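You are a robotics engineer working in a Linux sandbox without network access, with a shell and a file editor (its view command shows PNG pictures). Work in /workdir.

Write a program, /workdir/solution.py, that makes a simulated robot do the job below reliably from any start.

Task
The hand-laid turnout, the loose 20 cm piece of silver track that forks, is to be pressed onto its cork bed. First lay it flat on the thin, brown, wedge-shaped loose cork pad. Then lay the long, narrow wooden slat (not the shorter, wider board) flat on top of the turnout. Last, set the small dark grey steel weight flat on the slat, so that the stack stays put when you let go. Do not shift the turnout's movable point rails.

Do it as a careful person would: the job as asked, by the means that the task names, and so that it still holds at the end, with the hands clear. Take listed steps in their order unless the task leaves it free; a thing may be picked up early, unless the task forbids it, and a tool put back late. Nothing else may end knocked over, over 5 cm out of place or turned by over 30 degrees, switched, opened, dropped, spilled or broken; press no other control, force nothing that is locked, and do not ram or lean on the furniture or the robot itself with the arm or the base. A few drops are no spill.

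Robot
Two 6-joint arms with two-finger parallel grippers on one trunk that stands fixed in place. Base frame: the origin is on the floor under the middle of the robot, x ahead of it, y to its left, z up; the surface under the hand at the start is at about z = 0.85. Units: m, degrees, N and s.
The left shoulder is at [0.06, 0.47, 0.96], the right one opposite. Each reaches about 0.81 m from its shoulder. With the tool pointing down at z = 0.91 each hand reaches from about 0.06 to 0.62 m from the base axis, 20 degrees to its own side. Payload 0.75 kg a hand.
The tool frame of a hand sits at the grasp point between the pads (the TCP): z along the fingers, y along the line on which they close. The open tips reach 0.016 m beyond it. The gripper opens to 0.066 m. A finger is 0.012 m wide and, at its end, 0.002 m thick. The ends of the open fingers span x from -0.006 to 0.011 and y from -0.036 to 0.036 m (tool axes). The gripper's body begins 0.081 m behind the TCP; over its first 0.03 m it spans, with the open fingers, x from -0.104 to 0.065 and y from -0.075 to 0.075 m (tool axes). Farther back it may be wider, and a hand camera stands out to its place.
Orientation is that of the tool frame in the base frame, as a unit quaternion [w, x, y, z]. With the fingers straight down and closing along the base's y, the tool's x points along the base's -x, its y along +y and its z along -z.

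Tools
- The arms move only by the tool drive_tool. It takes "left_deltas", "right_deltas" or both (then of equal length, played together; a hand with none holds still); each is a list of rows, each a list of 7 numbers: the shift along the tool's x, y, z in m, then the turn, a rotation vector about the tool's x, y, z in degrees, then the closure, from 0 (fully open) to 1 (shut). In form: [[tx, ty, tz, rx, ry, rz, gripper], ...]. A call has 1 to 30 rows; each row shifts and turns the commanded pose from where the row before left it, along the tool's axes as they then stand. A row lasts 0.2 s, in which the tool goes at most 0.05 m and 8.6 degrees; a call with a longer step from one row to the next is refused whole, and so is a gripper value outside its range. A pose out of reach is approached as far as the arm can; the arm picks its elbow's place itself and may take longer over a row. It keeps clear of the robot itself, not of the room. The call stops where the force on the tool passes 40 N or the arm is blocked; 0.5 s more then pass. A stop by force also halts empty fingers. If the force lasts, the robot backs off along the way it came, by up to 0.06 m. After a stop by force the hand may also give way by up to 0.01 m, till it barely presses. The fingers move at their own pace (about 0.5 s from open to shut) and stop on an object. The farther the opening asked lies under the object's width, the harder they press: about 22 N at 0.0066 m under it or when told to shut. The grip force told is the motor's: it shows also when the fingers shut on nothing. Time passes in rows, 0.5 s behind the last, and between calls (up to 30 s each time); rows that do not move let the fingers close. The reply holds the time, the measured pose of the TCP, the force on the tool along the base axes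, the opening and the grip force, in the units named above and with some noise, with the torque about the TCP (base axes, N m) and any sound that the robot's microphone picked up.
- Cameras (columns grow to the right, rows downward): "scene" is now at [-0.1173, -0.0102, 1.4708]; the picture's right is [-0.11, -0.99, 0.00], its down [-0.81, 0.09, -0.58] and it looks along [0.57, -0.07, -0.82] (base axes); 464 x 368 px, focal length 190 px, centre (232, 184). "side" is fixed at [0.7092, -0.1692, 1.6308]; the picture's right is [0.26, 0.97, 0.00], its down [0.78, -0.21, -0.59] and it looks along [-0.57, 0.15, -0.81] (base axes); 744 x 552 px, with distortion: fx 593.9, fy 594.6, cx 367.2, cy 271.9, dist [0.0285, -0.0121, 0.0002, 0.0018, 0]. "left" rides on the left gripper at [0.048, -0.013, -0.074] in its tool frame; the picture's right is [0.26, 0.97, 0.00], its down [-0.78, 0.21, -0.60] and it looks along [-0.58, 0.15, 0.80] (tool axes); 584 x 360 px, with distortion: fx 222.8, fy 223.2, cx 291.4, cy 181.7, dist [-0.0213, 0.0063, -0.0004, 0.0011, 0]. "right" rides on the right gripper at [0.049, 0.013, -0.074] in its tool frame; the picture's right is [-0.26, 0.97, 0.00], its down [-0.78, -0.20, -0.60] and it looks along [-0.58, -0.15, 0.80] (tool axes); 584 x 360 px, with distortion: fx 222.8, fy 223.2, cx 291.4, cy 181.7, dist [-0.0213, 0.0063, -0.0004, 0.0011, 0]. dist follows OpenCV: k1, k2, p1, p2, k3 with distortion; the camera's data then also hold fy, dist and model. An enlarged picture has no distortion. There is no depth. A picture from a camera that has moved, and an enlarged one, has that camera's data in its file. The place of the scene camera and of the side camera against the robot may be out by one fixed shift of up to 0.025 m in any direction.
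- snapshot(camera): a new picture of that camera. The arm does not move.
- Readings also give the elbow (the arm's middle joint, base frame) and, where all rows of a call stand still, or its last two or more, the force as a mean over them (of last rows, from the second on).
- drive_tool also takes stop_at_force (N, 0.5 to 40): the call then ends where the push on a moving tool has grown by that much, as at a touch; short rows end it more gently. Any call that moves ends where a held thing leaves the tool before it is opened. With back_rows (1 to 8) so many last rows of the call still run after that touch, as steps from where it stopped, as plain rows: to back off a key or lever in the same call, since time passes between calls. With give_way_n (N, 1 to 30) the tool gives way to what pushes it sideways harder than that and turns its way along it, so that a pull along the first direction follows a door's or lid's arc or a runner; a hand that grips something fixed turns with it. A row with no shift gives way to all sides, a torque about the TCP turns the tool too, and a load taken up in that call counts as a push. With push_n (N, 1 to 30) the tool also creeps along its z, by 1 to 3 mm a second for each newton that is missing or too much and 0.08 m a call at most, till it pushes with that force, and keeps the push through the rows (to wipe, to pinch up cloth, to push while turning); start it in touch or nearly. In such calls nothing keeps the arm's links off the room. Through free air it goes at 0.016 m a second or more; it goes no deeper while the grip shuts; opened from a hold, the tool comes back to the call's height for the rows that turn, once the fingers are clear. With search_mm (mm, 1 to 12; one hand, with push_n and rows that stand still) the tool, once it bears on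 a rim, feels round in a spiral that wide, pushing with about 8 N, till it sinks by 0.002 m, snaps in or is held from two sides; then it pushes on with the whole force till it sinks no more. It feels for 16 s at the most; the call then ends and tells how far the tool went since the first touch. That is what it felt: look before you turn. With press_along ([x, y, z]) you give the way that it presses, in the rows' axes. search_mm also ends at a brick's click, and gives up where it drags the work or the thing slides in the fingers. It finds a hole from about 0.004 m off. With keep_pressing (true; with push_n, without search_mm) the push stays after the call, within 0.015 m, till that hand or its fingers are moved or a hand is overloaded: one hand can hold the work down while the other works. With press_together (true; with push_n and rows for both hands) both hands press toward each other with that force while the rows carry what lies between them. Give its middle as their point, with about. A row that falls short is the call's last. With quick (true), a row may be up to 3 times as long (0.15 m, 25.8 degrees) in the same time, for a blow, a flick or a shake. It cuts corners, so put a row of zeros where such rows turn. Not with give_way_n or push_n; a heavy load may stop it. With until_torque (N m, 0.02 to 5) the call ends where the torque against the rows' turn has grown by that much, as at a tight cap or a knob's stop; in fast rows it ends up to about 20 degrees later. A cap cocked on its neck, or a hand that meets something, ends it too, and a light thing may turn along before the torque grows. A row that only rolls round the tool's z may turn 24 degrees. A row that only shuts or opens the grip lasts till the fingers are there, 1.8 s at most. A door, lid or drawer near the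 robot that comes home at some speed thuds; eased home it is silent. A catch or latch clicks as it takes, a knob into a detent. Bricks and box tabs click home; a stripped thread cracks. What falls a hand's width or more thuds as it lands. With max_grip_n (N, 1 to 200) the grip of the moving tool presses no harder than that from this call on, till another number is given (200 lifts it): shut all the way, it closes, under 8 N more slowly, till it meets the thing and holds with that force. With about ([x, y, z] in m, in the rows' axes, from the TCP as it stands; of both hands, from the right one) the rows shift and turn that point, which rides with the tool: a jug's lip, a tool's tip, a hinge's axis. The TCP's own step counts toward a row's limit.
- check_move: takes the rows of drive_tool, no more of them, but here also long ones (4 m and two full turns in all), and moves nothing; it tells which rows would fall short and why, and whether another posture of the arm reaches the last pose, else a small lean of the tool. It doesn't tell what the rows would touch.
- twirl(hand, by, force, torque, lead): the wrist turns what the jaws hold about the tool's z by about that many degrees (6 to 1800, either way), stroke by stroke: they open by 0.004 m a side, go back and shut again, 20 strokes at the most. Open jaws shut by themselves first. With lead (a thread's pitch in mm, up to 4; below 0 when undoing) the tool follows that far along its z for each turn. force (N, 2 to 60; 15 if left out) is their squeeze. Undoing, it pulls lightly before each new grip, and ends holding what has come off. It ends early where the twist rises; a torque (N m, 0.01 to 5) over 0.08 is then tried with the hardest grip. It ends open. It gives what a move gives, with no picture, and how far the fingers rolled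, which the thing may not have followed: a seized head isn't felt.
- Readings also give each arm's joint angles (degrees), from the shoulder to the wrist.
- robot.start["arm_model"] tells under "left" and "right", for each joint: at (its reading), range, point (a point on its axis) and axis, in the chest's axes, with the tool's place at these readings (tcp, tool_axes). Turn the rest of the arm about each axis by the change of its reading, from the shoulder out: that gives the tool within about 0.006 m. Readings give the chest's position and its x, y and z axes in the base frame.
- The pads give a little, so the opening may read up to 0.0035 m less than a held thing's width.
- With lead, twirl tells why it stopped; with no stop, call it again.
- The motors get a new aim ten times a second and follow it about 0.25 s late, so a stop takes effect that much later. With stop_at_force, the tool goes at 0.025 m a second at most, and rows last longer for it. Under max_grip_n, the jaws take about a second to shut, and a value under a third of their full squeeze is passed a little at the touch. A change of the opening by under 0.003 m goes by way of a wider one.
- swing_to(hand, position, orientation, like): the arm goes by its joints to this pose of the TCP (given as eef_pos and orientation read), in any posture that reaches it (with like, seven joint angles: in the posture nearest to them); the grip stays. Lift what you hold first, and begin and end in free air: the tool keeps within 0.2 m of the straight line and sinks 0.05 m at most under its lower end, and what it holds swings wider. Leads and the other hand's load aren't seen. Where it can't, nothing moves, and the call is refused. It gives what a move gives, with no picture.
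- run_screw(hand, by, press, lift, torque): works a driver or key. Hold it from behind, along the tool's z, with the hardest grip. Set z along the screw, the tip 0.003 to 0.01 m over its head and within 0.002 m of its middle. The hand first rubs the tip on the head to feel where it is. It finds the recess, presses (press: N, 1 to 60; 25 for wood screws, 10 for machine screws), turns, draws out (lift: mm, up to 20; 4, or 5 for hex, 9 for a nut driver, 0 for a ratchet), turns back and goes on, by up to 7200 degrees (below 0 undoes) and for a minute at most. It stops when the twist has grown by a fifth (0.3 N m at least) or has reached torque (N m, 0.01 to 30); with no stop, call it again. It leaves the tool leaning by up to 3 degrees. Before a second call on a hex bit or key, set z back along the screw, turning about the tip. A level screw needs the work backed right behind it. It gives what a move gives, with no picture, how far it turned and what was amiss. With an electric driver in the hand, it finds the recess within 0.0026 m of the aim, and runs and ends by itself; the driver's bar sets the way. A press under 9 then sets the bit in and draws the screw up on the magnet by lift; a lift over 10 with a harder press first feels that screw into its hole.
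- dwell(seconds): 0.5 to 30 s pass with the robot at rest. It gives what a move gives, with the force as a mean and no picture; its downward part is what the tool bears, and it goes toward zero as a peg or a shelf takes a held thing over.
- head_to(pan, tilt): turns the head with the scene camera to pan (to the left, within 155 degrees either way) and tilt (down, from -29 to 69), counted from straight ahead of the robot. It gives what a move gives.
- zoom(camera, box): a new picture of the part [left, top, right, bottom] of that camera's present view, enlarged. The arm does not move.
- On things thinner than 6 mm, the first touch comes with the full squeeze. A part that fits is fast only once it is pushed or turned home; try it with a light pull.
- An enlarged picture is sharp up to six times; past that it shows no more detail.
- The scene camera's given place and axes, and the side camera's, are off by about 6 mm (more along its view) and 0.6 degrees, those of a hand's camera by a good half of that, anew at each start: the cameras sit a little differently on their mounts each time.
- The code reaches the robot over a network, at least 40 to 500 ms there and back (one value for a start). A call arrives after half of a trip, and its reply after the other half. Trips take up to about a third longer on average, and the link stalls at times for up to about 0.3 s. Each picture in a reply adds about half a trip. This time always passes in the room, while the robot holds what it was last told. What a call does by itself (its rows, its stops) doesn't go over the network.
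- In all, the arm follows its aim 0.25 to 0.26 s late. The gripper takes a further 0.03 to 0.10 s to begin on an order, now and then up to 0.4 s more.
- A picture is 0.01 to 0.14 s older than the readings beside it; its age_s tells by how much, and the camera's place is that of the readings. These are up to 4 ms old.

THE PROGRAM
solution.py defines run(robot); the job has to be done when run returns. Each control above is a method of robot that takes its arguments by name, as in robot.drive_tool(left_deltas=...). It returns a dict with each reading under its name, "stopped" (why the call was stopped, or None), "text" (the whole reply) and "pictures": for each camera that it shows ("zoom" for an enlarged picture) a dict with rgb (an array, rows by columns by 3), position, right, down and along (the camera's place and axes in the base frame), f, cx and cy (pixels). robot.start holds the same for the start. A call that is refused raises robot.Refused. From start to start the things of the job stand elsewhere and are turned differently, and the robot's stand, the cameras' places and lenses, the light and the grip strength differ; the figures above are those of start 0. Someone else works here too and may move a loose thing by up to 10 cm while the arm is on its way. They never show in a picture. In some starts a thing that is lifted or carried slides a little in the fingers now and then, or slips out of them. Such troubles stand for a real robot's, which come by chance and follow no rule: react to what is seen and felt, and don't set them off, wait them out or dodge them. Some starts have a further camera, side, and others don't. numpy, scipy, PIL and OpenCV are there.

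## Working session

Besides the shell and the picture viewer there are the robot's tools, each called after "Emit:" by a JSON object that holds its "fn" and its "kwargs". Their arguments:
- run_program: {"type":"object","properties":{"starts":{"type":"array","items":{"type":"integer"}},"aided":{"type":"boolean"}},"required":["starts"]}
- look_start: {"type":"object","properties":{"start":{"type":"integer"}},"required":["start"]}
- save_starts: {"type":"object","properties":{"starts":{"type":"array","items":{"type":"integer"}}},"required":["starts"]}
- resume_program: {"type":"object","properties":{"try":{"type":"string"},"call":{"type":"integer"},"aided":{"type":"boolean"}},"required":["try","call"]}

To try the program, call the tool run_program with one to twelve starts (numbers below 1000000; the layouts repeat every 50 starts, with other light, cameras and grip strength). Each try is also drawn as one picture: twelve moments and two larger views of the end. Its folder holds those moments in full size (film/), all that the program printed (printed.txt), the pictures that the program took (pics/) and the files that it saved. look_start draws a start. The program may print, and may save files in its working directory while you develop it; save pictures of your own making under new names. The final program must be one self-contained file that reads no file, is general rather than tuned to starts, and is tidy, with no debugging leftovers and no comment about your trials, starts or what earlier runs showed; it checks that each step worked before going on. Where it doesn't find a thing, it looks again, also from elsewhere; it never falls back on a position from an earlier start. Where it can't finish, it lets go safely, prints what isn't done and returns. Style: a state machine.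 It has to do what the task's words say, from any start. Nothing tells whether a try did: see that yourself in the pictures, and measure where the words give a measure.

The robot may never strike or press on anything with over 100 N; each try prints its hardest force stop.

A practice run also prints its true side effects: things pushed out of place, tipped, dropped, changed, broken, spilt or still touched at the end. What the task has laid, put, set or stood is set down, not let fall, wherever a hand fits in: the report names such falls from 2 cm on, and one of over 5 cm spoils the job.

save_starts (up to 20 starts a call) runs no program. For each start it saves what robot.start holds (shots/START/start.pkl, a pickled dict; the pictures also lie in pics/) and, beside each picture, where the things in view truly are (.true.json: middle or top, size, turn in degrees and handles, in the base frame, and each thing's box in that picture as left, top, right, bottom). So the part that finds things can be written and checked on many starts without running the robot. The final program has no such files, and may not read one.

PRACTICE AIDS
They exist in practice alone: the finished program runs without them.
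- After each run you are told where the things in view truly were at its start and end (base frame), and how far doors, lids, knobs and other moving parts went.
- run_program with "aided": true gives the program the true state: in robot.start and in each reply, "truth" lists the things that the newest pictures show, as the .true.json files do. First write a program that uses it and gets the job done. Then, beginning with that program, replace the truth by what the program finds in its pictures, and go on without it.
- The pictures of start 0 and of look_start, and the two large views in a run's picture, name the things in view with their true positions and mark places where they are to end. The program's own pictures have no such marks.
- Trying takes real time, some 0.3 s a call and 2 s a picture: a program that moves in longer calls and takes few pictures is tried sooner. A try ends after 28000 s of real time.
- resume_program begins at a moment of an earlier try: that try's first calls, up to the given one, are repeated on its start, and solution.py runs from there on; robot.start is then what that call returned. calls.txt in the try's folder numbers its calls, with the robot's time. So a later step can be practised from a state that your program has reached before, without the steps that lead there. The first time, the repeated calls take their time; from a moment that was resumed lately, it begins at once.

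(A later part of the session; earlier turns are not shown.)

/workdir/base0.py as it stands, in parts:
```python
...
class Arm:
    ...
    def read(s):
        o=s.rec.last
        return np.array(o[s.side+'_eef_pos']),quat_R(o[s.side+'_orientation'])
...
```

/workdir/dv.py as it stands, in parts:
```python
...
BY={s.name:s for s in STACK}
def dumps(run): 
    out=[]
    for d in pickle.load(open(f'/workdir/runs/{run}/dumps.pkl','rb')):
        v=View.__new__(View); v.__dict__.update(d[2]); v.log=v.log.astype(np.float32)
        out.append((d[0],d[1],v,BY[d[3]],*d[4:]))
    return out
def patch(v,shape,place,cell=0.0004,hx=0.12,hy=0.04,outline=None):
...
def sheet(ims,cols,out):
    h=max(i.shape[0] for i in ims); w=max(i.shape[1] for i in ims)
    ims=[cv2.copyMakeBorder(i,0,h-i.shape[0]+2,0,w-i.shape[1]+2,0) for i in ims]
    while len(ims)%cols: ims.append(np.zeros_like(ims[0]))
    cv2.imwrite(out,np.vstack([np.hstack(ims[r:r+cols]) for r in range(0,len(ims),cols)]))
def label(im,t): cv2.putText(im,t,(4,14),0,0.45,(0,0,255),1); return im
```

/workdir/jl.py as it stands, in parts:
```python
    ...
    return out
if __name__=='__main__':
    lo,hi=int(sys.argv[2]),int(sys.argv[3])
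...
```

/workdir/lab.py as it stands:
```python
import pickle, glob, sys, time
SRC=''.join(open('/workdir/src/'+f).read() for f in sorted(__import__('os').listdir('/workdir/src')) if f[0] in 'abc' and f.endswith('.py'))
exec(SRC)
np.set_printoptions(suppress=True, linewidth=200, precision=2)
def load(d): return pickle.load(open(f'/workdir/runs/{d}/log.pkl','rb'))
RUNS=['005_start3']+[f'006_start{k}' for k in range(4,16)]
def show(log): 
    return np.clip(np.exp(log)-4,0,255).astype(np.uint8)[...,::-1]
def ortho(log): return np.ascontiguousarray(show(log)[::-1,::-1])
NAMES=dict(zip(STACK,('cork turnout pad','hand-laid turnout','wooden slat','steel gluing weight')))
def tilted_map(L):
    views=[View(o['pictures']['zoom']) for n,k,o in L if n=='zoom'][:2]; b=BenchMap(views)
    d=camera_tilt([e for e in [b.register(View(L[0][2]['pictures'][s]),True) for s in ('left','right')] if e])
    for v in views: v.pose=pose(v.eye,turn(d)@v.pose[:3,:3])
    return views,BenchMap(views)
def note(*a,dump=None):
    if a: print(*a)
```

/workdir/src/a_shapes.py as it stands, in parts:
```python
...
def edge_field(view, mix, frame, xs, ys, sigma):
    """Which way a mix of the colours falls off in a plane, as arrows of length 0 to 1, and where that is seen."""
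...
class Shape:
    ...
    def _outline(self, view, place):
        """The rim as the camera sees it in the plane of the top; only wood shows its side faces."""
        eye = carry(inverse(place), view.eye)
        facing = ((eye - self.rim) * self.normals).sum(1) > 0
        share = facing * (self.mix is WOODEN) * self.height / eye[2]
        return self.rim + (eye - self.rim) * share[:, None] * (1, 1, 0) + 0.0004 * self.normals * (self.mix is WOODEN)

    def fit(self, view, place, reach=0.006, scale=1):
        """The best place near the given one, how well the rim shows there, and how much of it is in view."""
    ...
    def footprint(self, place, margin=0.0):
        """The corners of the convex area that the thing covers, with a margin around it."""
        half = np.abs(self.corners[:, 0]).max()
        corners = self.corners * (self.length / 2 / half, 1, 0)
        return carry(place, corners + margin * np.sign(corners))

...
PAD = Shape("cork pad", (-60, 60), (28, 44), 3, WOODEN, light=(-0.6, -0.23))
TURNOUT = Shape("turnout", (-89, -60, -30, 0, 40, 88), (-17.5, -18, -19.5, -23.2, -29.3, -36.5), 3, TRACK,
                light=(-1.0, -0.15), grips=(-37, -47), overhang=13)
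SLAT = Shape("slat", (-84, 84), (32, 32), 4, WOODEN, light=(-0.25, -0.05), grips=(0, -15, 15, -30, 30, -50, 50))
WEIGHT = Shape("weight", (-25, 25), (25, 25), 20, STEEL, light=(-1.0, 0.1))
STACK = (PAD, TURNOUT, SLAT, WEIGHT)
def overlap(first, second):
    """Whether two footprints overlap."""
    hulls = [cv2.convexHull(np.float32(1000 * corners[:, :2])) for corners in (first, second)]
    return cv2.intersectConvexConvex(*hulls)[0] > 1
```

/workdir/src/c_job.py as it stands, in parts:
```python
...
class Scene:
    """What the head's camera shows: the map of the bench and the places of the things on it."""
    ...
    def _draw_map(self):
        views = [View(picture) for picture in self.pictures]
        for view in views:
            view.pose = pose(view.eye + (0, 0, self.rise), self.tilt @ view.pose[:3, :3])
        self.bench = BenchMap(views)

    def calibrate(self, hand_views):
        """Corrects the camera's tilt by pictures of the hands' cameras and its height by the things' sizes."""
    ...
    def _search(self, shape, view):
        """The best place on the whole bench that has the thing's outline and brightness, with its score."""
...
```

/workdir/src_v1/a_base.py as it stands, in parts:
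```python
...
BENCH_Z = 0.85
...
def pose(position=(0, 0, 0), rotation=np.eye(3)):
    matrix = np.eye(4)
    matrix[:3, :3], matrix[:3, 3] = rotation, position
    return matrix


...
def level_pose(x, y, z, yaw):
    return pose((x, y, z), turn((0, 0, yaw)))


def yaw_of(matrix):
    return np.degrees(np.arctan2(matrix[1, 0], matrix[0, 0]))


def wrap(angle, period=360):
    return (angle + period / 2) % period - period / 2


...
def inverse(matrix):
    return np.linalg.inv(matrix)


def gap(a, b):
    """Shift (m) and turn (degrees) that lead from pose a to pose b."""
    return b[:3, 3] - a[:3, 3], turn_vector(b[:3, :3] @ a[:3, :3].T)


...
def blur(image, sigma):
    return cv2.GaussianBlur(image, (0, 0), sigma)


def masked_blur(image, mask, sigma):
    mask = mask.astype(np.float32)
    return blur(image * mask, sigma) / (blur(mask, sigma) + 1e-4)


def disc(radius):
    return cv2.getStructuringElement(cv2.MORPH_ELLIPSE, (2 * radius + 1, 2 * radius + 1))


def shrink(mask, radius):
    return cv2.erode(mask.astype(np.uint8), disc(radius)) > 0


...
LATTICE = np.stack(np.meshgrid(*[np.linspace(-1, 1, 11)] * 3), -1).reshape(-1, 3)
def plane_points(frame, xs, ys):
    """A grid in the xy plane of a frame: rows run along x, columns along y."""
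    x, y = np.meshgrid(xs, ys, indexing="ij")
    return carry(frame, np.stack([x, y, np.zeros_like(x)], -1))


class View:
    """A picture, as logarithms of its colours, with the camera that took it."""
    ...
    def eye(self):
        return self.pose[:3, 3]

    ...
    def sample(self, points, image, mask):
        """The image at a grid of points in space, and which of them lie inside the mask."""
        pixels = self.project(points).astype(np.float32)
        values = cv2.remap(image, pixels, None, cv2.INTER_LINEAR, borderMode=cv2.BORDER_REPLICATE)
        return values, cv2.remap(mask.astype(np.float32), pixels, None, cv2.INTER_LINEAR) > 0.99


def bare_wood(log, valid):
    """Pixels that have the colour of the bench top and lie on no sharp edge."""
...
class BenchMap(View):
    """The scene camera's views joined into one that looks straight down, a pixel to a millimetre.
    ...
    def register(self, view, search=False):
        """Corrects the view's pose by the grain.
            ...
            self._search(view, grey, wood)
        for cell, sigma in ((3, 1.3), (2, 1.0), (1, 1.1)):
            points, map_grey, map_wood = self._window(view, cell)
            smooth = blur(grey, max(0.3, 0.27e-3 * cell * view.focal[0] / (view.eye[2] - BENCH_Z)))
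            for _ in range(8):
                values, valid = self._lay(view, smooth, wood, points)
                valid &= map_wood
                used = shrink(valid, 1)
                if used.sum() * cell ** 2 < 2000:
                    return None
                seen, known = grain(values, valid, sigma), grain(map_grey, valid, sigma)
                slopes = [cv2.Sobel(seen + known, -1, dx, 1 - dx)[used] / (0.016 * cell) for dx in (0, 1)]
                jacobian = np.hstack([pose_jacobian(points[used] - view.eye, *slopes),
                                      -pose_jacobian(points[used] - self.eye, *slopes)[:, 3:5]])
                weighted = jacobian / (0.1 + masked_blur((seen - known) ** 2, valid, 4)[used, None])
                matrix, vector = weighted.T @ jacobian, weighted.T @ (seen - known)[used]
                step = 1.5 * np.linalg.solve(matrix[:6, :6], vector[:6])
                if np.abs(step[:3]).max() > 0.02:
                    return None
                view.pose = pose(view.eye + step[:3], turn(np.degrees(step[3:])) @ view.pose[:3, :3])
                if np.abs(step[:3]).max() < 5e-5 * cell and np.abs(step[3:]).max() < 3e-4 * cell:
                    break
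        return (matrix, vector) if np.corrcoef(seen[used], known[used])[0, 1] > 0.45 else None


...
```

View /workdir/v/a.png

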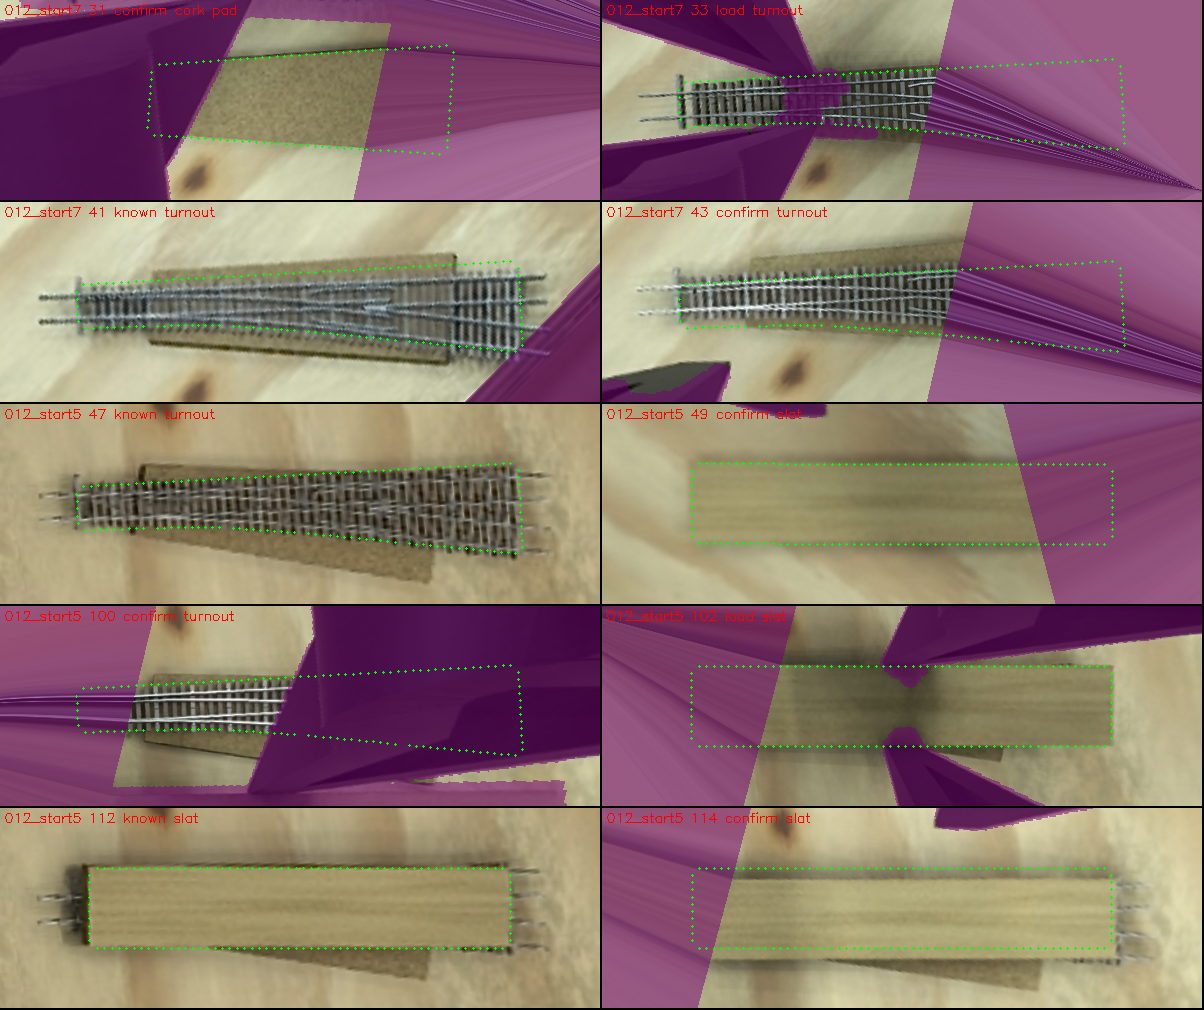

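```bash
cd /workdir; cat > t24.py <<'EOF'
from dv import *
ims=[]
for run in ['012_start0','012_start7','012_start5']:
    L=load(run)
    views=[View(o['pictures']['zoom']) for n,k,o in L if n=='zoom'][:2]; b=BenchMap(views)
    ims.append(cv2.resize(ortho(b.log),None,fx=0.45,fy=0.45,interpolation=cv2.INTER_AREA))
    for s in ('left','right'):
        v=View(L[0][2]['pictures'][s]); p0=v.pose
        grey,wood=v.log.mean(2),bare_wood(v.log,v.clear)
        b._search(v,grey,wood); p1=v.pose
        r=b.register(v)
        print(run,s,p0[:3,3],'search',gap(p0,p1)[0]*1e3,gap(p0,p1)[1],'final',gap(p0,v.pose)[0]*1e3,gap(p0,v.pose)[1],r is not None)
        v.pose=p0
        val,seen=v.sample(b.points,v.log,v.clear); val[~seen]=0
        ims.append(cv2.resize(ortho(val),None,fx=0.45,fy=0.45,interpolation=cv2.INTER_AREA))
sheet(ims,3,'v/a.png')
EOF
python3 t24.py
```

```text
012_start0 left [0.28 0.11 1.13] search [ 6. 33.  0.] [ 0. -0. -6.] final [ 6. 33.  0.] [ 0. -0. -6.] False
012_start0 right [ 0.25 -0.18  1.22] search [-33.   6.   0.] [-0.  0.  3.] final [-33.   6.   0.] [-0.  0.  3.] False
012_start7 left [0.22 0.1  1.14] search [-3.  6.  0.] [ 0. -0. -3.] final [-0.32  6.15 -3.49] [-0.25 -0.21 -2.05] True
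012_start7 right [ 0.22 -0.1   1.16] search [-9. 15.  0.] [0. 0. 0.] final [-9. 15.  0.] [0. 0. 0.] False
012_start5 left [0.28 0.13 1.1 ] search [6. 6. 0.] [0. 0. 3.] final [ 7.17  4.67 -0.21] [0.08 0.04 3.3 ] True
012_start5 right [ 0.27 -0.14  1.14] search [12. 12.  0.] [-0. -0. -3.] final [ 7.25  2.55 10.4 ] [ 1.41  0.34 -1.35] True
```

View /workdir/v/a.png

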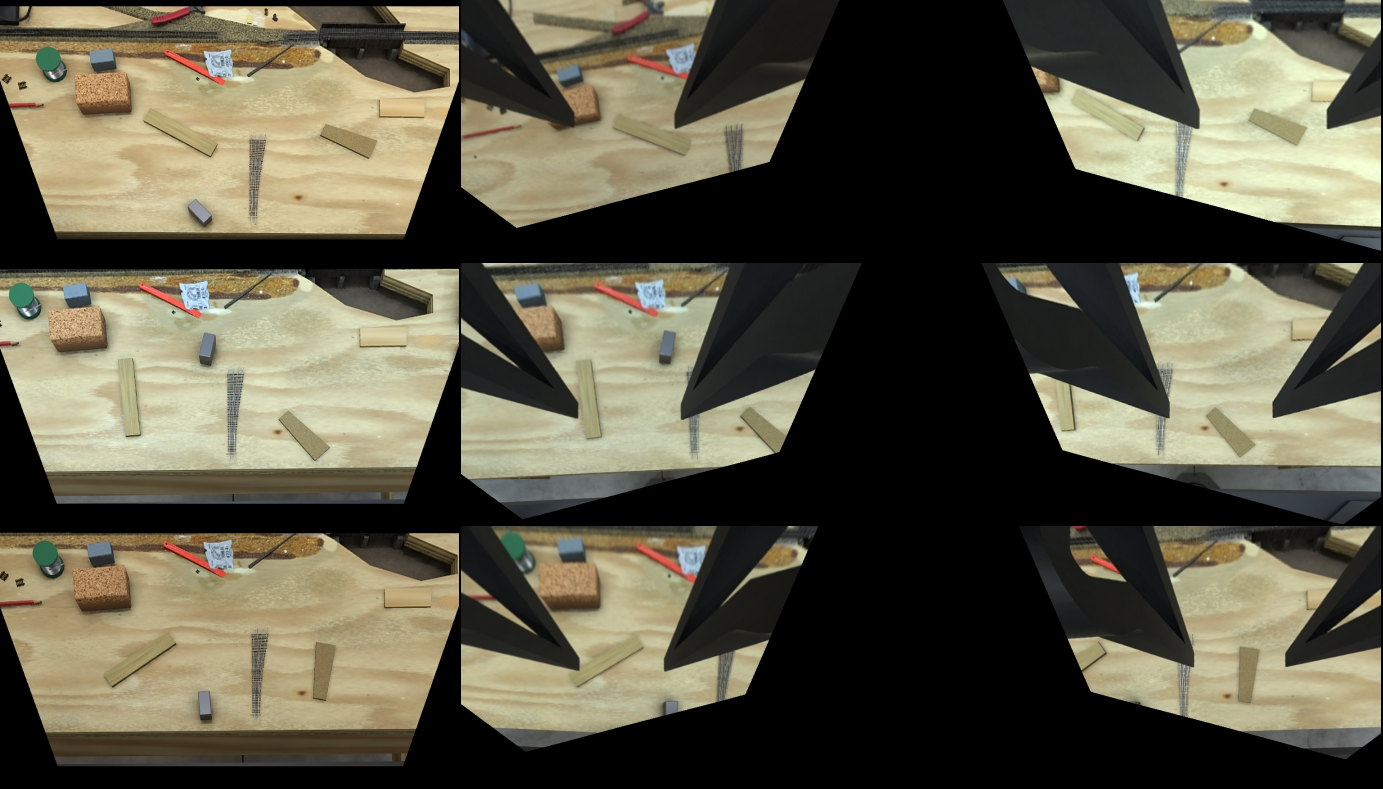

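```bash
cd /workdir; cat > t25.py <<'EOF'
from dv import *
import lab
src=SRC.replace("if used.sum() * cell ** 2 < 2000:","if DBG: print('   used',cell,used.sum()*cell**2)\n                if used.sum() * cell ** 2 < 2000:").replace("if np.abs(step[:3]).max() > 0.02:","if DBG: print('   step',step[:3]*1e3,np.degrees(step[3:]),np.corrcoef(seen[used], known[used])[0, 1])\n                if np.abs(step[:3]).max() > 0.02:")
DBG=True
exec(src)
ims=[]
for run,s in [('012_start0','left'),('012_start0','right'),('012_start7','right')]:
    L=load(run)
    views=[View(o['pictures']['zoom']) for n,k,o in L if n=='zoom'][:2]; b=BenchMap(views)
    v=View(L[0][2]['pictures'][s]); p0=v.pose
    print(run,s); r=b.register(v,True)
    w=bare_wood(v.log,v.clear); im=show(v.log).copy(); im[w]=im[w]//2+np.uint8([0,100,0]); ims.append(im)
sheet(ims,2,'v/a.png')
EOF
python3 t25.py
```

```text
012_start0 left
   used 3 85842
   step [ -5.79 -25.83  -8.01] [ 5.05 -1.66  0.1 ] 0.8187607035965233
012_start0 right
   used 3 99612
   step [ 38.64 -12.34   2.75] [ 2.03  5.17 -1.44] 0.632442206559253
012_start7 right
   used 3 112131
   step [ 16.9  -24.51  17.91] [2.91 3.69 2.03] 0.8165541235228574
```

View /workdir/v/a.png

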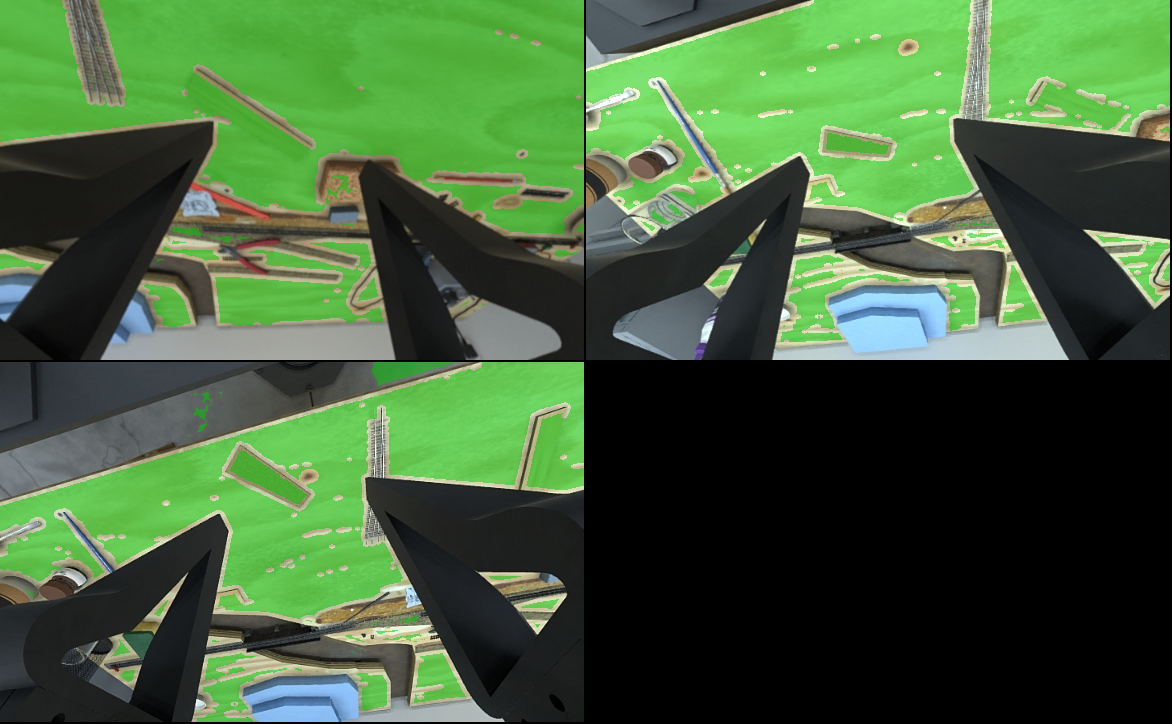

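```bash
cd /workdir; python3 - <<'EOF'
import re
p='src/a_base.py'; s=open(p).read()
s=s.replace("if np.abs(step[:3]).max() > 0.02:","if np.abs(step[:3]).max() > 0.25 * (view.eye[2] - BENCH_Z):")
open(p,'w').write(s)
EOF
cat > t26.py <<'EOF'
from dv import *
class Fake:
    def __init__(s,L): s.it=iter([e for e in L if e[0] in('head_to','snapshot','zoom') and (e[0]!='snapshot' or e[1]['camera']=='scene')])
    def head_to(s,**k): return None
    def snapshot(s,**k): return None
def scene_of(L):
    sc=Scene.__new__(Scene); sc.places={}; sc.tilt,sc.rise=np.eye(3),0.0
    sc.pictures=[o['pictures']['zoom'] for n,k,o in L if n=='zoom'][:2]; sc._draw_map(); return sc
rows=[]
for run in RUNS+[f'012_start{k}' for k in (0,2,5,6,7,9)]:
    L=load(run); sc=scene_of(L); print(run,end=' ')
    sc.calibrate([View(L[0][2]['pictures'][s]) for s in ('left','right')])
    import lab; 
    tr={t['name']:t for t in L[0][2]['truth']}
    row=[]
    v=sc.bench
    for sh in STACK[::-1]:
        pl,score=sc._search(sh,v); t=tr.get(NAMES[sh])
        if pl is None or t is None: print('MISSING',sh.name); continue
        row.append((sh.name,pl[0,3],pl[1,3],yaw_of(pl),*t['centre'][:2],t['yaw']))
    rows.append((run,row))
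pickle.dump(rows,open('det.pkl','wb'))
EOF
python3 t26.py
```

```text
005_start3 calibrated [True, True] [0.32 0.2  0.  ] 1.01
006_start4 calibrated [True, True] [-0.14  0.28  0.  ] 0.995
006_start5 calibrated [True, True] [0.06 0.29 0.  ] 1.01
006_start6 calibrated [True, True] [-0.53  0.31  0.  ] 1.01
006_start7 calibrated [True, True] [ 0.33 -0.27  0.  ] 1.0150000000000001
006_start8 calibrated [True, True] [-0.46  0.11  0.  ] 1.02
006_start9 calibrated [True, True] [-0.25 -0.09  0.  ] 1.01
006_start10 calibrated [True, True] [0.13 0.1  0.  ] 1.01
006_start11 calibrated [True, True] [-0.13 -0.17  0.  ] 1.025
006_start12 calibrated [True, True] [-0.35 -0.07  0.  ] 1.0150000000000001
006_start13 calibrated [True, True] [-0.05  0.09  0.  ] 1.01
006_start14 calibrated [True, True] [-0.43  0.29  0.  ] 1.0
006_start15 calibrated [True, True] [ 0.2  -0.23  0.  ] 1.0150000000000001
012_start0 calibrated [True, True] [-0.39 -1.17  0.  ] 1.01
012_start2 calibrated [True, True] [0.4 0.3 0. ] 1.0
012_start5 calibrated [True, True] [0.06 0.29 0.  ] 1.01
012_start6 calibrated [True, True] [-0.52  0.3   0.  ] 1.01
012_start7 calibrated [True, True] [ 0.33 -0.26  0.  ] 1.0150000000000001
012_start9 calibrated [True, True] [-0.25 -0.1   0.  ] 1.01
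```

```bash
cd /workdir; cat > t27.py <<'EOF'
from dv import *
rows=pickle.load(open('det.pkl','rb'))
def res(c,show=False):
    off={'turnout':c[0]+1j*c[1],'cork pad':c[2]+1j*c[3],'slat':0,'weight':0}; out=[]
    for run,row in rows:
        m=np.array([r[1]+1j*r[2]+off[r[0]]*np.exp(1j*np.radians(r[3])) for r in row]); t=np.array([r[4]+1j*r[5] for r in row])
        A=np.stack([t-t.mean(),np.ones(len(t))],1); k=np.linalg.lstsq(A,m,rcond=None)[0]; e=m-A@k
        out+=list(e.real)+list(e.imag)
        if show: print(run,'scale %.3f rot %.2f'%(abs(k[0]),np.angle(k[0],deg=True)),np.abs(e)*1e3,[round(wrap(r[3]-r[6]-np.angle(k[0],deg=True),90),1) for r in row])
    return np.array(out)
c=least_squares(res,np.zeros(4)).x; print(c*1e3); res(c,True)
EOF
python3 t27.py
```

```text
[ 0.08 -7.24  0.04  3.81]
005_start3 scale 1.011 rot 0.36 [0.04 0.4  0.61 0.43] [np.float64(-0.3), np.float64(-0.1), np.float64(-3.5), np.float64(3.1)]
006_start4 scale 1.011 rot -0.50 [1.24 0.76 0.28 0.74] [np.float64(-0.0), np.float64(0.0), np.float64(-3.0), np.float64(4.0)]
006_start5 scale 1.010 rot 0.50 [0.62 0.41 0.23 0.38] [np.float64(-0.5), np.float64(0.5), np.float64(-3.1), np.float64(4.0)]
006_start6 scale 1.008 rot 0.10 [0.75 0.62 0.28 0.44] [np.float64(-0.2), np.float64(0.5), np.float64(-3.2), np.float64(3.6)]
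006_start7 scale 1.009 rot 0.50 [0.87 0.61 0.16 0.35] [np.float64(1.0), np.float64(0.3), np.float64(-3.1), np.float64(4.2)]
006_start8 scale 1.011 rot 0.11 [0.61 0.37 0.26 0.21] [np.float64(0.4), np.float64(-0.0), np.float64(-3.1), np.float64(3.9)]
006_start9 scale 1.011 rot -0.06 [0.68 0.69 0.49 0.49] [np.float64(0.4), np.float64(-0.4), np.float64(-3.2), np.float64(3.8)]
006_start10 scale 1.010 rot -0.11 [0.57 0.7  0.31 0.22] [np.float64(0.5), np.float64(0.3), np.float64(-3.2), np.float64(3.6)]
006_start11 scale 1.007 rot -0.02 [0.6  0.51 0.21 0.37] [np.float64(0.4), np.float64(0.2), np.float64(-3.1), np.float64(4.2)]
006_start12 scale 1.007 rot -0.40 [0.64 0.51 0.02 0.13] [np.float64(0.1), np.float64(0.2), np.float64(-3.2), np.float64(4.2)]
006_start13 scale 1.014 rot 0.37 [0.49 0.31 0.28 0.07] [np.float64(0.4), np.float64(-0.3), np.float64(-3.4), np.float64(3.1)]
006_start14 scale 1.012 rot -0.19 [0.41 0.46 0.19 0.28] [np.float64(-0.2), np.float64(-0.0), np.float64(-3.3), np.float64(3.6)]
006_start15 scale 1.010 rot -0.28 [0.72 0.71 0.17 0.28] [np.float64(0.6), np.float64(0.2), np.float64(-3.1), np.float64(4.0)]
012_start0 scale 1.010 rot -0.25 [0.45 0.4  0.24 0.11] [np.float64(0.3), np.float64(0.1), np.float64(-3.2), np.float64(3.6)]
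012_start2 scale 1.006 rot -0.01 [1.27 1.2  0.12 0.25] [np.float64(0.3), np.float64(0.4), np.float64(-3.1), np.float64(3.8)]
012_start5 scale 1.010 rot 0.48 [0.62 0.4  0.09 0.3 ] [np.float64(-0.5), np.float64(0.5), np.float64(-3.0), np.float64(4.0)]
012_start6 scale 1.008 rot 0.11 [0.66 0.59 0.32 0.43] [np.float64(-0.0), np.float64(0.5), np.float64(-3.1), np.float64(3.6)]
012_start7 scale 1.008 rot 0.52 [0.7  0.5  0.11 0.3 ] [np.float64(0.5), np.float64(0.2), np.float64(-3.0), np.float64(4.1)]
012_start9 scale 1.011 rot -0.06 [0.72 0.71 0.45 0.46] [np.float64(0.4), np.float64(-0.4), np.float64(-3.2), np.float64(3.9)]
```

```bash
cd /workdir; cat >> dv.py <<'EOF'
OFF={TURNOUT:(0.08-7.24j)/1e3,PAD:(0.04+3.81j)/1e3,SLAT:0,WEIGHT:0}; DYAW={TURNOUT:86.85,PAD:3.8,SLAT:0,WEIGHT:0}
def cases(run):
    """dumps with the true place in the map's frame"""
    import re
    L=load(run); first={}
    for l in open(f'/workdir/runs/{run}/trace.txt'):
        m=re.search(r'searched (.*?) \(array\(\[(.*?)\]\), (?:np.float64\()?(-?[\d.]+)',l)
        if m and m[1] not in first: x,y,_=map(float,m[2].split(',')); first[m[1]]=(x+1j*y)/1e3+OFF[BY[m[1]]]*np.exp(1j*np.radians(float(m[3])))
    tr={t['name']:t for t in L[0][2]['truth']}
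    m=np.array([first[s.name] for s in STACK]); t=np.array([complex(*tr[NAMES[s]]['centre'][:2]) for s in STACK])
    k=np.linalg.lstsq(np.stack([t,np.ones(4)],1),m,rcond=None)[0]
    state=[]; cur={}
    for n,kk,o in L:
        for t in o.get('truth') or []:
            for s in STACK:
                if t['name']==NAMES[s]:
                    yaw=t['yaw']+DYAW[s]+np.angle(k[0],deg=True); p=k[0]*complex(*t['centre'][:2])+k[1]-OFF[s]*np.exp(1j*np.radians(yaw))
                    cur[s]=level_pose(p.real,p.imag,t['centre'][2]-s.height/2,yaw)
        state.append(dict(cur))
    return [dict(run=run,call=d[0],kind=d[1],view=d[2],shape=d[3],guess=d[4],true=state[d[0]][d[3]],all=state[d[0]]) for d in dumps(run)]
def err(c,place):
    e=inverse(c['true'])@place; a=wrap(yaw_of(e),c['shape'].period); 
    return e[0,3]*1e3,e[1,3]*1e3,a
def context(c):
    s,a=c['shape'],c['all']
    lower=[o for o in STACK[:STACK.index(s)] if overlap(o.footprint(a[o]),s.footprint(a[s]))]
    upper=[o for o in STACK[STACK.index(s)+1:] if overlap(o.footprint(a[o]),s.footprint(a[s]))]
    return ('on' if lower else '')+('under' if upper else '') or 'free'
EOF
cat > t28.py <<'EOF'
from dv import *
import collections
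C=[c for k in (2,5,6,7,9) for c in cases(f'012_start{k}')]
pickle.dump(len(C),open('/dev/null','wb'))
def report(fit,C,sel=lambda c:True):
    G=collections.defaultdict(list)
    for c in C:
        if not sel(c): continue
        e0=err(c,c['guess']); there=np.hypot(*e0[:2])<8 and abs(e0[2])<8
        p,s,sh=fit(c); G[c['shape'].name,c['kind'],context(c) if there else 'GONE'].append((*err(c,p),s,sh))
    for k in sorted(G):
        a=np.array(G[k]); print('%-32s n%3d'%(' '.join(k),len(a)),'rms',np.sqrt((a[:,:3]**2).mean(0)),'max',np.abs(a[:,:3]).max(0),'score',np.percentile(a[:,3],[0,50,100]),'share',a[:,4].min().round(2))
if __name__=='__main__':
    report(lambda c:c['shape'].fit(c['view'],c['guess'],0.006),C)
EOF
python3 t28.py
```

```text
cork pad confirm free            n  9 rms [1.14 0.84 0.54] max [2.95 1.23 1.03] score [0.87 0.88 0.93] share 0.22
cork pad known free              n  8 rms [0.29 0.35 0.26] max [0.58 0.4  0.53] score [0.83 0.83 0.89] share 0.96
cork pad known under             n 26 rms [1.24 1.47 2.12] max [3.09 4.08 5.19] score [0.56 0.87 0.91] share 0.34
slat confirm free                n 18 rms [0.98 1.63 1.63] max [1.32 3.07 4.3 ] score [0.37 0.48 0.65] share 0.76
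slat confirm on                  n  7 rms [1.69 3.72 0.75] max [3.11 4.45 1.08] score [0.23 0.25 0.75] share 0.35
slat known free                  n 22 rms [0.54 0.73 0.41] max [1.8  1.14 0.7 ] score [0.61 0.74 0.81] share 1.0
slat known on                    n 10 rms [1.08 3.88 0.44] max [1.79 5.65 0.87] score [0.29 0.43 0.64] share 1.0
slat known onunder               n  2 rms [1.57 2.71 2.33] max [1.79 3.82 3.28] score [0.51 0.56 0.61] share 0.83
slat load free                   n 16 rms [1.07 0.57 0.48] max [1.97 1.56 0.98] score [0.42 0.68 0.84] share 0.46
slat load on                     n  4 rms [1.13 1.68 1.53] max [1.89 3.29 2.04] score [0.43 0.61 0.64] share 0.58
turnout confirm GONE             n  9 rms [71.59 29.11 13.31] max [77.89 63.19 27.83] score [0.03 0.28 0.3 ] share 0.56
turnout confirm free             n 12 rms [2.05 0.44 0.2 ] max [4.32 1.01 0.44] score [0.83 0.85 0.85] share 0.5
turnout confirm on               n 14 rms [2.42 1.17 0.37] max [3.63 4.19 0.64] score [0.67 0.83 0.85] share 0.29
turnout known GONE               n  8 rms [69.96 30.12 14.69] max [75.89 60.58 29.36] score [0.02 0.26 0.27] share 1.0
turnout known on                 n 14 rms [3.9  2.66 0.43] max [8.82 3.49 0.88] score [0.7  0.76 0.83] share 0.92
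turnout known onunder            n 12 rms [3.48 7.91 2.56] max [ 5.22 10.05  4.36] score [0.19 0.61 0.7 ] share 0.18
turnout load free                n 13 rms [2.63 0.72 0.89] max [4.85 1.35 1.28] score [0.62 0.73 0.78] share 0.37
turnout load on                  n 14 rms [3.05 1.49 0.98] max [4.88 2.49 1.84] score [0.62 0.73 0.77] share 0.31
weight confirm free              n  8 rms [0.56 0.27 0.45] max [0.86 0.39 0.64] score [0.93 0.94 0.95] share 1.0
weight known free                n 32 rms [0.48 0.66 0.47] max [0.76 1.26 0.64] score [0.9  0.91 0.93] share 1.0
weight known on                  n  2 rms [0.22 0.32 0.58] max [0.3  0.42 0.76] score [0.91 0.91 0.91] share 1.0
weight load free                 n  8 rms [0.86 1.56 2.13] max [1.54 2.38 3.01] score [0.63 0.88 0.93] share 0.41
weight load on                   n  2 rms [0.74 1.82 2.27] max [0.94 2.27 3.1 ] score [0.73 0.8  0.87] share 0.5
```

```bash
cd /workdir; cat > t29.py <<'EOF'
from t28 import *
def like_field(shape,view,place,xs,ys,sigma,P):
    cell=xs[1]-xs[0]; frame=place@pose((0,0,shape.height))
    pixels = cell * view.focal[0] / np.linalg.norm(view.eye - frame[:3, 3])
    W=np.float32([[1/3*P['wl']]*3,[0.5,0.5,-1],[P['wr'],-P['wr'],0]]).T
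    values,seen=view.sample(plane_points(frame,xs,ys),blur(view.log@W,max(0.3,0.4*pixels)),view.clear)
    m=seen.astype(np.float32)[...,None]
    sx=P['sx']/cell; sy=P['sy']/cell
    G=lambda a,sx,sy: cv2.GaussianBlur(a,(0,0),sy,sigmaY=sx).reshape(a.shape)
    smooth=G(values*m,sx,sy)/(G(m,sx,sy)+1e-4)
    core=m*((np.abs(xs)<P['cx']*shape.length)[:,None]&(np.abs(ys)<P['cy']*shape.width)[None])[...,None]
    tot,cnt=(values*core).sum(1),core.sum(1)
    K=np.exp(-np.abs(xs[:,None]-xs)/P['k'])
    ref=(K@tot)/(K@cnt+1e-30)
    d=np.linalg.norm(smooth-ref[:,None],axis=2)
    like=(-np.tanh(d/P['sat'])**P['pw']).astype(np.float32)
    like=masked_blur(like,seen,P['s2']/cell)
    steps = np.stack([cv2.Sobel(like, -1, 0, 1), cv2.Sobel(like, -1, 1, 0)], -1) * -0.31 * sigma / cell
    seen = shrink(seen, int(sigma / cell) + 1)
    steps *= seen[..., None]
    strongest = cv2.dilate(np.linalg.norm(steps, axis=2), disc(int(1.5 * sigma / cell)))
    return (steps / np.hypot(strongest, P['floor'])[..., None]).astype(np.float32), seen, like
def fit2(self,view,place,P,reach=0.006):
    cell, sigma = 0.0005, 0.0012
    xs, ys = [np.arange(-half, half, cell) for half in np.abs(self.corners).max(0)[:2] + 2 * reach + 0.012]
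    field, seen,like = like_field(self,view,place,xs,ys,sigma,P)
    if P.get('mix'):
        f2,_=edge_field(view, self.mix, place @ pose((0, 0, self.height)), xs, ys, sigma); field=field*(1-P['mix'])+P['mix']*f2
    field = np.dstack([field, seen.astype(np.float32)])
    rim = (self._outline(view, place) if P.get('side') else self.rim) @ (1, 1j, 0)
    outward = self.normals @ (1, 1j, 0)
    steps = LATTICE * (1, 1, 2 / self.length)
    best = np.zeros(3)
    for span in (reach, reach / 4, reach / 16):
        tries = best + span * steps
        spin = np.exp(1j * tries[:, 2:])
        spots = (rim * spin + tries[:, :1] + 1j * tries[:, 1:2] - xs[0] - 1j * ys[0]) / cell
        found = cv2.remap(field, spots.imag.astype(np.float32), spots.real.astype(np.float32), cv2.INTER_LINEAR)
        support = ((found[..., 0] + 1j * found[..., 1]) * np.conj(outward * spin)).real.mean(1)
        index = (support - 0.01 * np.square(tries * (1, 1, self.length / 2) / reach).sum(1)).argmax()
        best = tries[index]
    share = found[index, :, 2].mean()
    if P.get('ret'): return like
    return place @ level_pose(*best[:2], 0, np.degrees(best[2])), support[index] / max(share, 0.2), share
P0=dict(wl=0.5,wr=0.7,sx=0.0008,sy=0.0006,cx=0.44,cy=0.27,k=0.004,sat=0.12,pw=1,s2=0.0007,floor=0.15)
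if __name__=='__main__':
    for ch in [{},{'wl':0.25},{'wl':1.0,'sat':0.2},{'mix':0.4}]:
        P={**P0,**ch}; print(ch)
        report(lambda c:fit2(c['shape'],c['view'],c['guess'],P),C,lambda c:c['shape'] is SLAT)
    ims=[]
    for c in [c for c in C if c['shape'] is SLAT][::5]:
        ims.append(label(patch(c['view'],SLAT,c['guess'],0.0005,0.108,0.04,[(c['true'],(0,255,0))]),f"{c['run']} {c['call']} {c['kind']}"))
        l=fit2(SLAT,c['view'],c['guess'],{**P0,'ret':1}); ims.append(cv2.cvtColor(np.uint8(255*np.clip(1+l.T[::-1],0,1)),cv2.COLOR_GRAY2BGR))
    sheet(ims,4,'v/a.png')
EOF
python3 t29.py
```

```text
{}
slat confirm free                n 18 rms [1.14 0.74 0.44] max [1.96 1.3  0.7 ] score [0.76 0.86 0.89] share 0.76
slat confirm on                  n  7 rms [0.38 0.9  0.17] max [0.62 1.12 0.36] score [0.85 0.87 0.89] share 0.41
slat known free                  n 22 rms [0.87 1.22 0.42] max [1.65 1.67 0.75] score [0.77 0.83 0.86] share 1.0
slat known on                    n 10 rms [1.01 1.   0.34] max [1.5  1.62 0.56] score [0.75 0.8  0.89] share 1.0
slat known onunder               n  2 rms [0.46 0.64 0.38] max [0.62 0.86 0.52] score [0.85 0.87 0.89] share 0.69
slat load free                   n 16 rms [1.21 0.61 0.28] max [1.82 1.14 0.57] score [0.68 0.85 0.91] share 0.48
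slat load on                     n  4 rms [1.06 0.8  0.27] max [1.66 1.13 0.35] score [0.84 0.88 0.89] share 0.61
{'wl': 0.25}
slat confirm free                n 18 rms [1.14 0.68 0.45] max [2.03 1.08 0.75] score [0.84 0.88 0.9 ] share 0.76
slat confirm on                  n  7 rms [0.5  0.89 0.18] max [1.07 1.12 0.36] score [0.87 0.91 0.93] share 0.41
slat known free                  n 22 rms [0.79 1.06 0.44] max [1.65 1.67 0.89] score [0.79 0.85 0.88] share 1.0
slat known on                    n 10 rms [0.85 0.9  0.33] max [1.25 1.49 0.56] score [0.77 0.82 0.91] share 1.0
slat known onunder               n  2 rms [0.39 0.52 0.37] max [0.55 0.71 0.52] score [0.85 0.88 0.91] share 0.69
slat load free                   n 16 rms [1.32 0.58 0.29] max [2.22 1.14 0.57] score [0.75 0.86 0.92] share 0.47
slat load on                     n  4 rms [1.1  0.7  0.33] max [1.66 1.04 0.35] score [0.88 0.9  0.92] share 0.61
{'wl': 1.0, 'sat': 0.2}
slat confirm free                n 18 rms [1.17 0.82 0.46] max [2.03 1.45 0.7 ] score [0.64 0.78 0.84] share 0.76
slat confirm on                  n  7 rms [0.54 0.93 0.22] max [0.67 1.23 0.52] score [0.81 0.83 0.89] share 0.41
slat known free                  n 22 rms [0.95 1.29 0.44] max [1.65 1.9  0.84] score [0.69 0.76 0.84] share 1.0
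slat known on                    n 10 rms [1.19 1.08 0.34] max [1.65 1.7  0.61] score [0.71 0.77 0.9 ] share 1.0
slat known onunder               n  2 rms [0.46 0.76 0.3 ] max [0.62 1.01 0.36] score [0.82 0.85 0.88] share 0.69
slat load free                   n 16 rms [1.54 0.65 0.26] max [4.12 1.14 0.47] score [0.61 0.81 0.89] share 0.48
slat load on                     n  4 rms [1.14 0.86 0.36] max [1.66 1.28 0.51] score [0.77 0.82 0.85] share 0.61
{'mix': 0.4}
slat confirm free                n 18 rms [1.16 0.71 0.51] max [2.03 1.08 0.85] score [0.54 0.63 0.73] share 0.76
slat confirm on                  n  7 rms [0.66 1.01 0.2 ] max [1.59 1.12 0.36] score [0.38 0.4  0.59] share 0.41
slat known free                  n 22 rms [1.07 1.28 0.46] max [2.08 1.92 0.94] score [0.41 0.45 0.52] share 1.0
slat known on                    n 10 rms [0.98 1.39 0.56] max [1.39 1.71 0.66] score [0.27 0.37 0.51] share 1.0
slat known onunder               n  2 rms [0.45 0.76 0.4 ] max [0.62 0.93 0.57] score [0.42 0.46 0.5 ] share 0.69
slat load free                   n 16 rms [1.25 0.61 0.27] max [1.84 1.14 0.5 ] score [0.56 0.73 0.86] share 0.48
slat load on                     n  4 rms [1.09 0.79 0.35] max [1.66 1.13 0.51] score [0.62 0.68 0.78] share 0.61
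```

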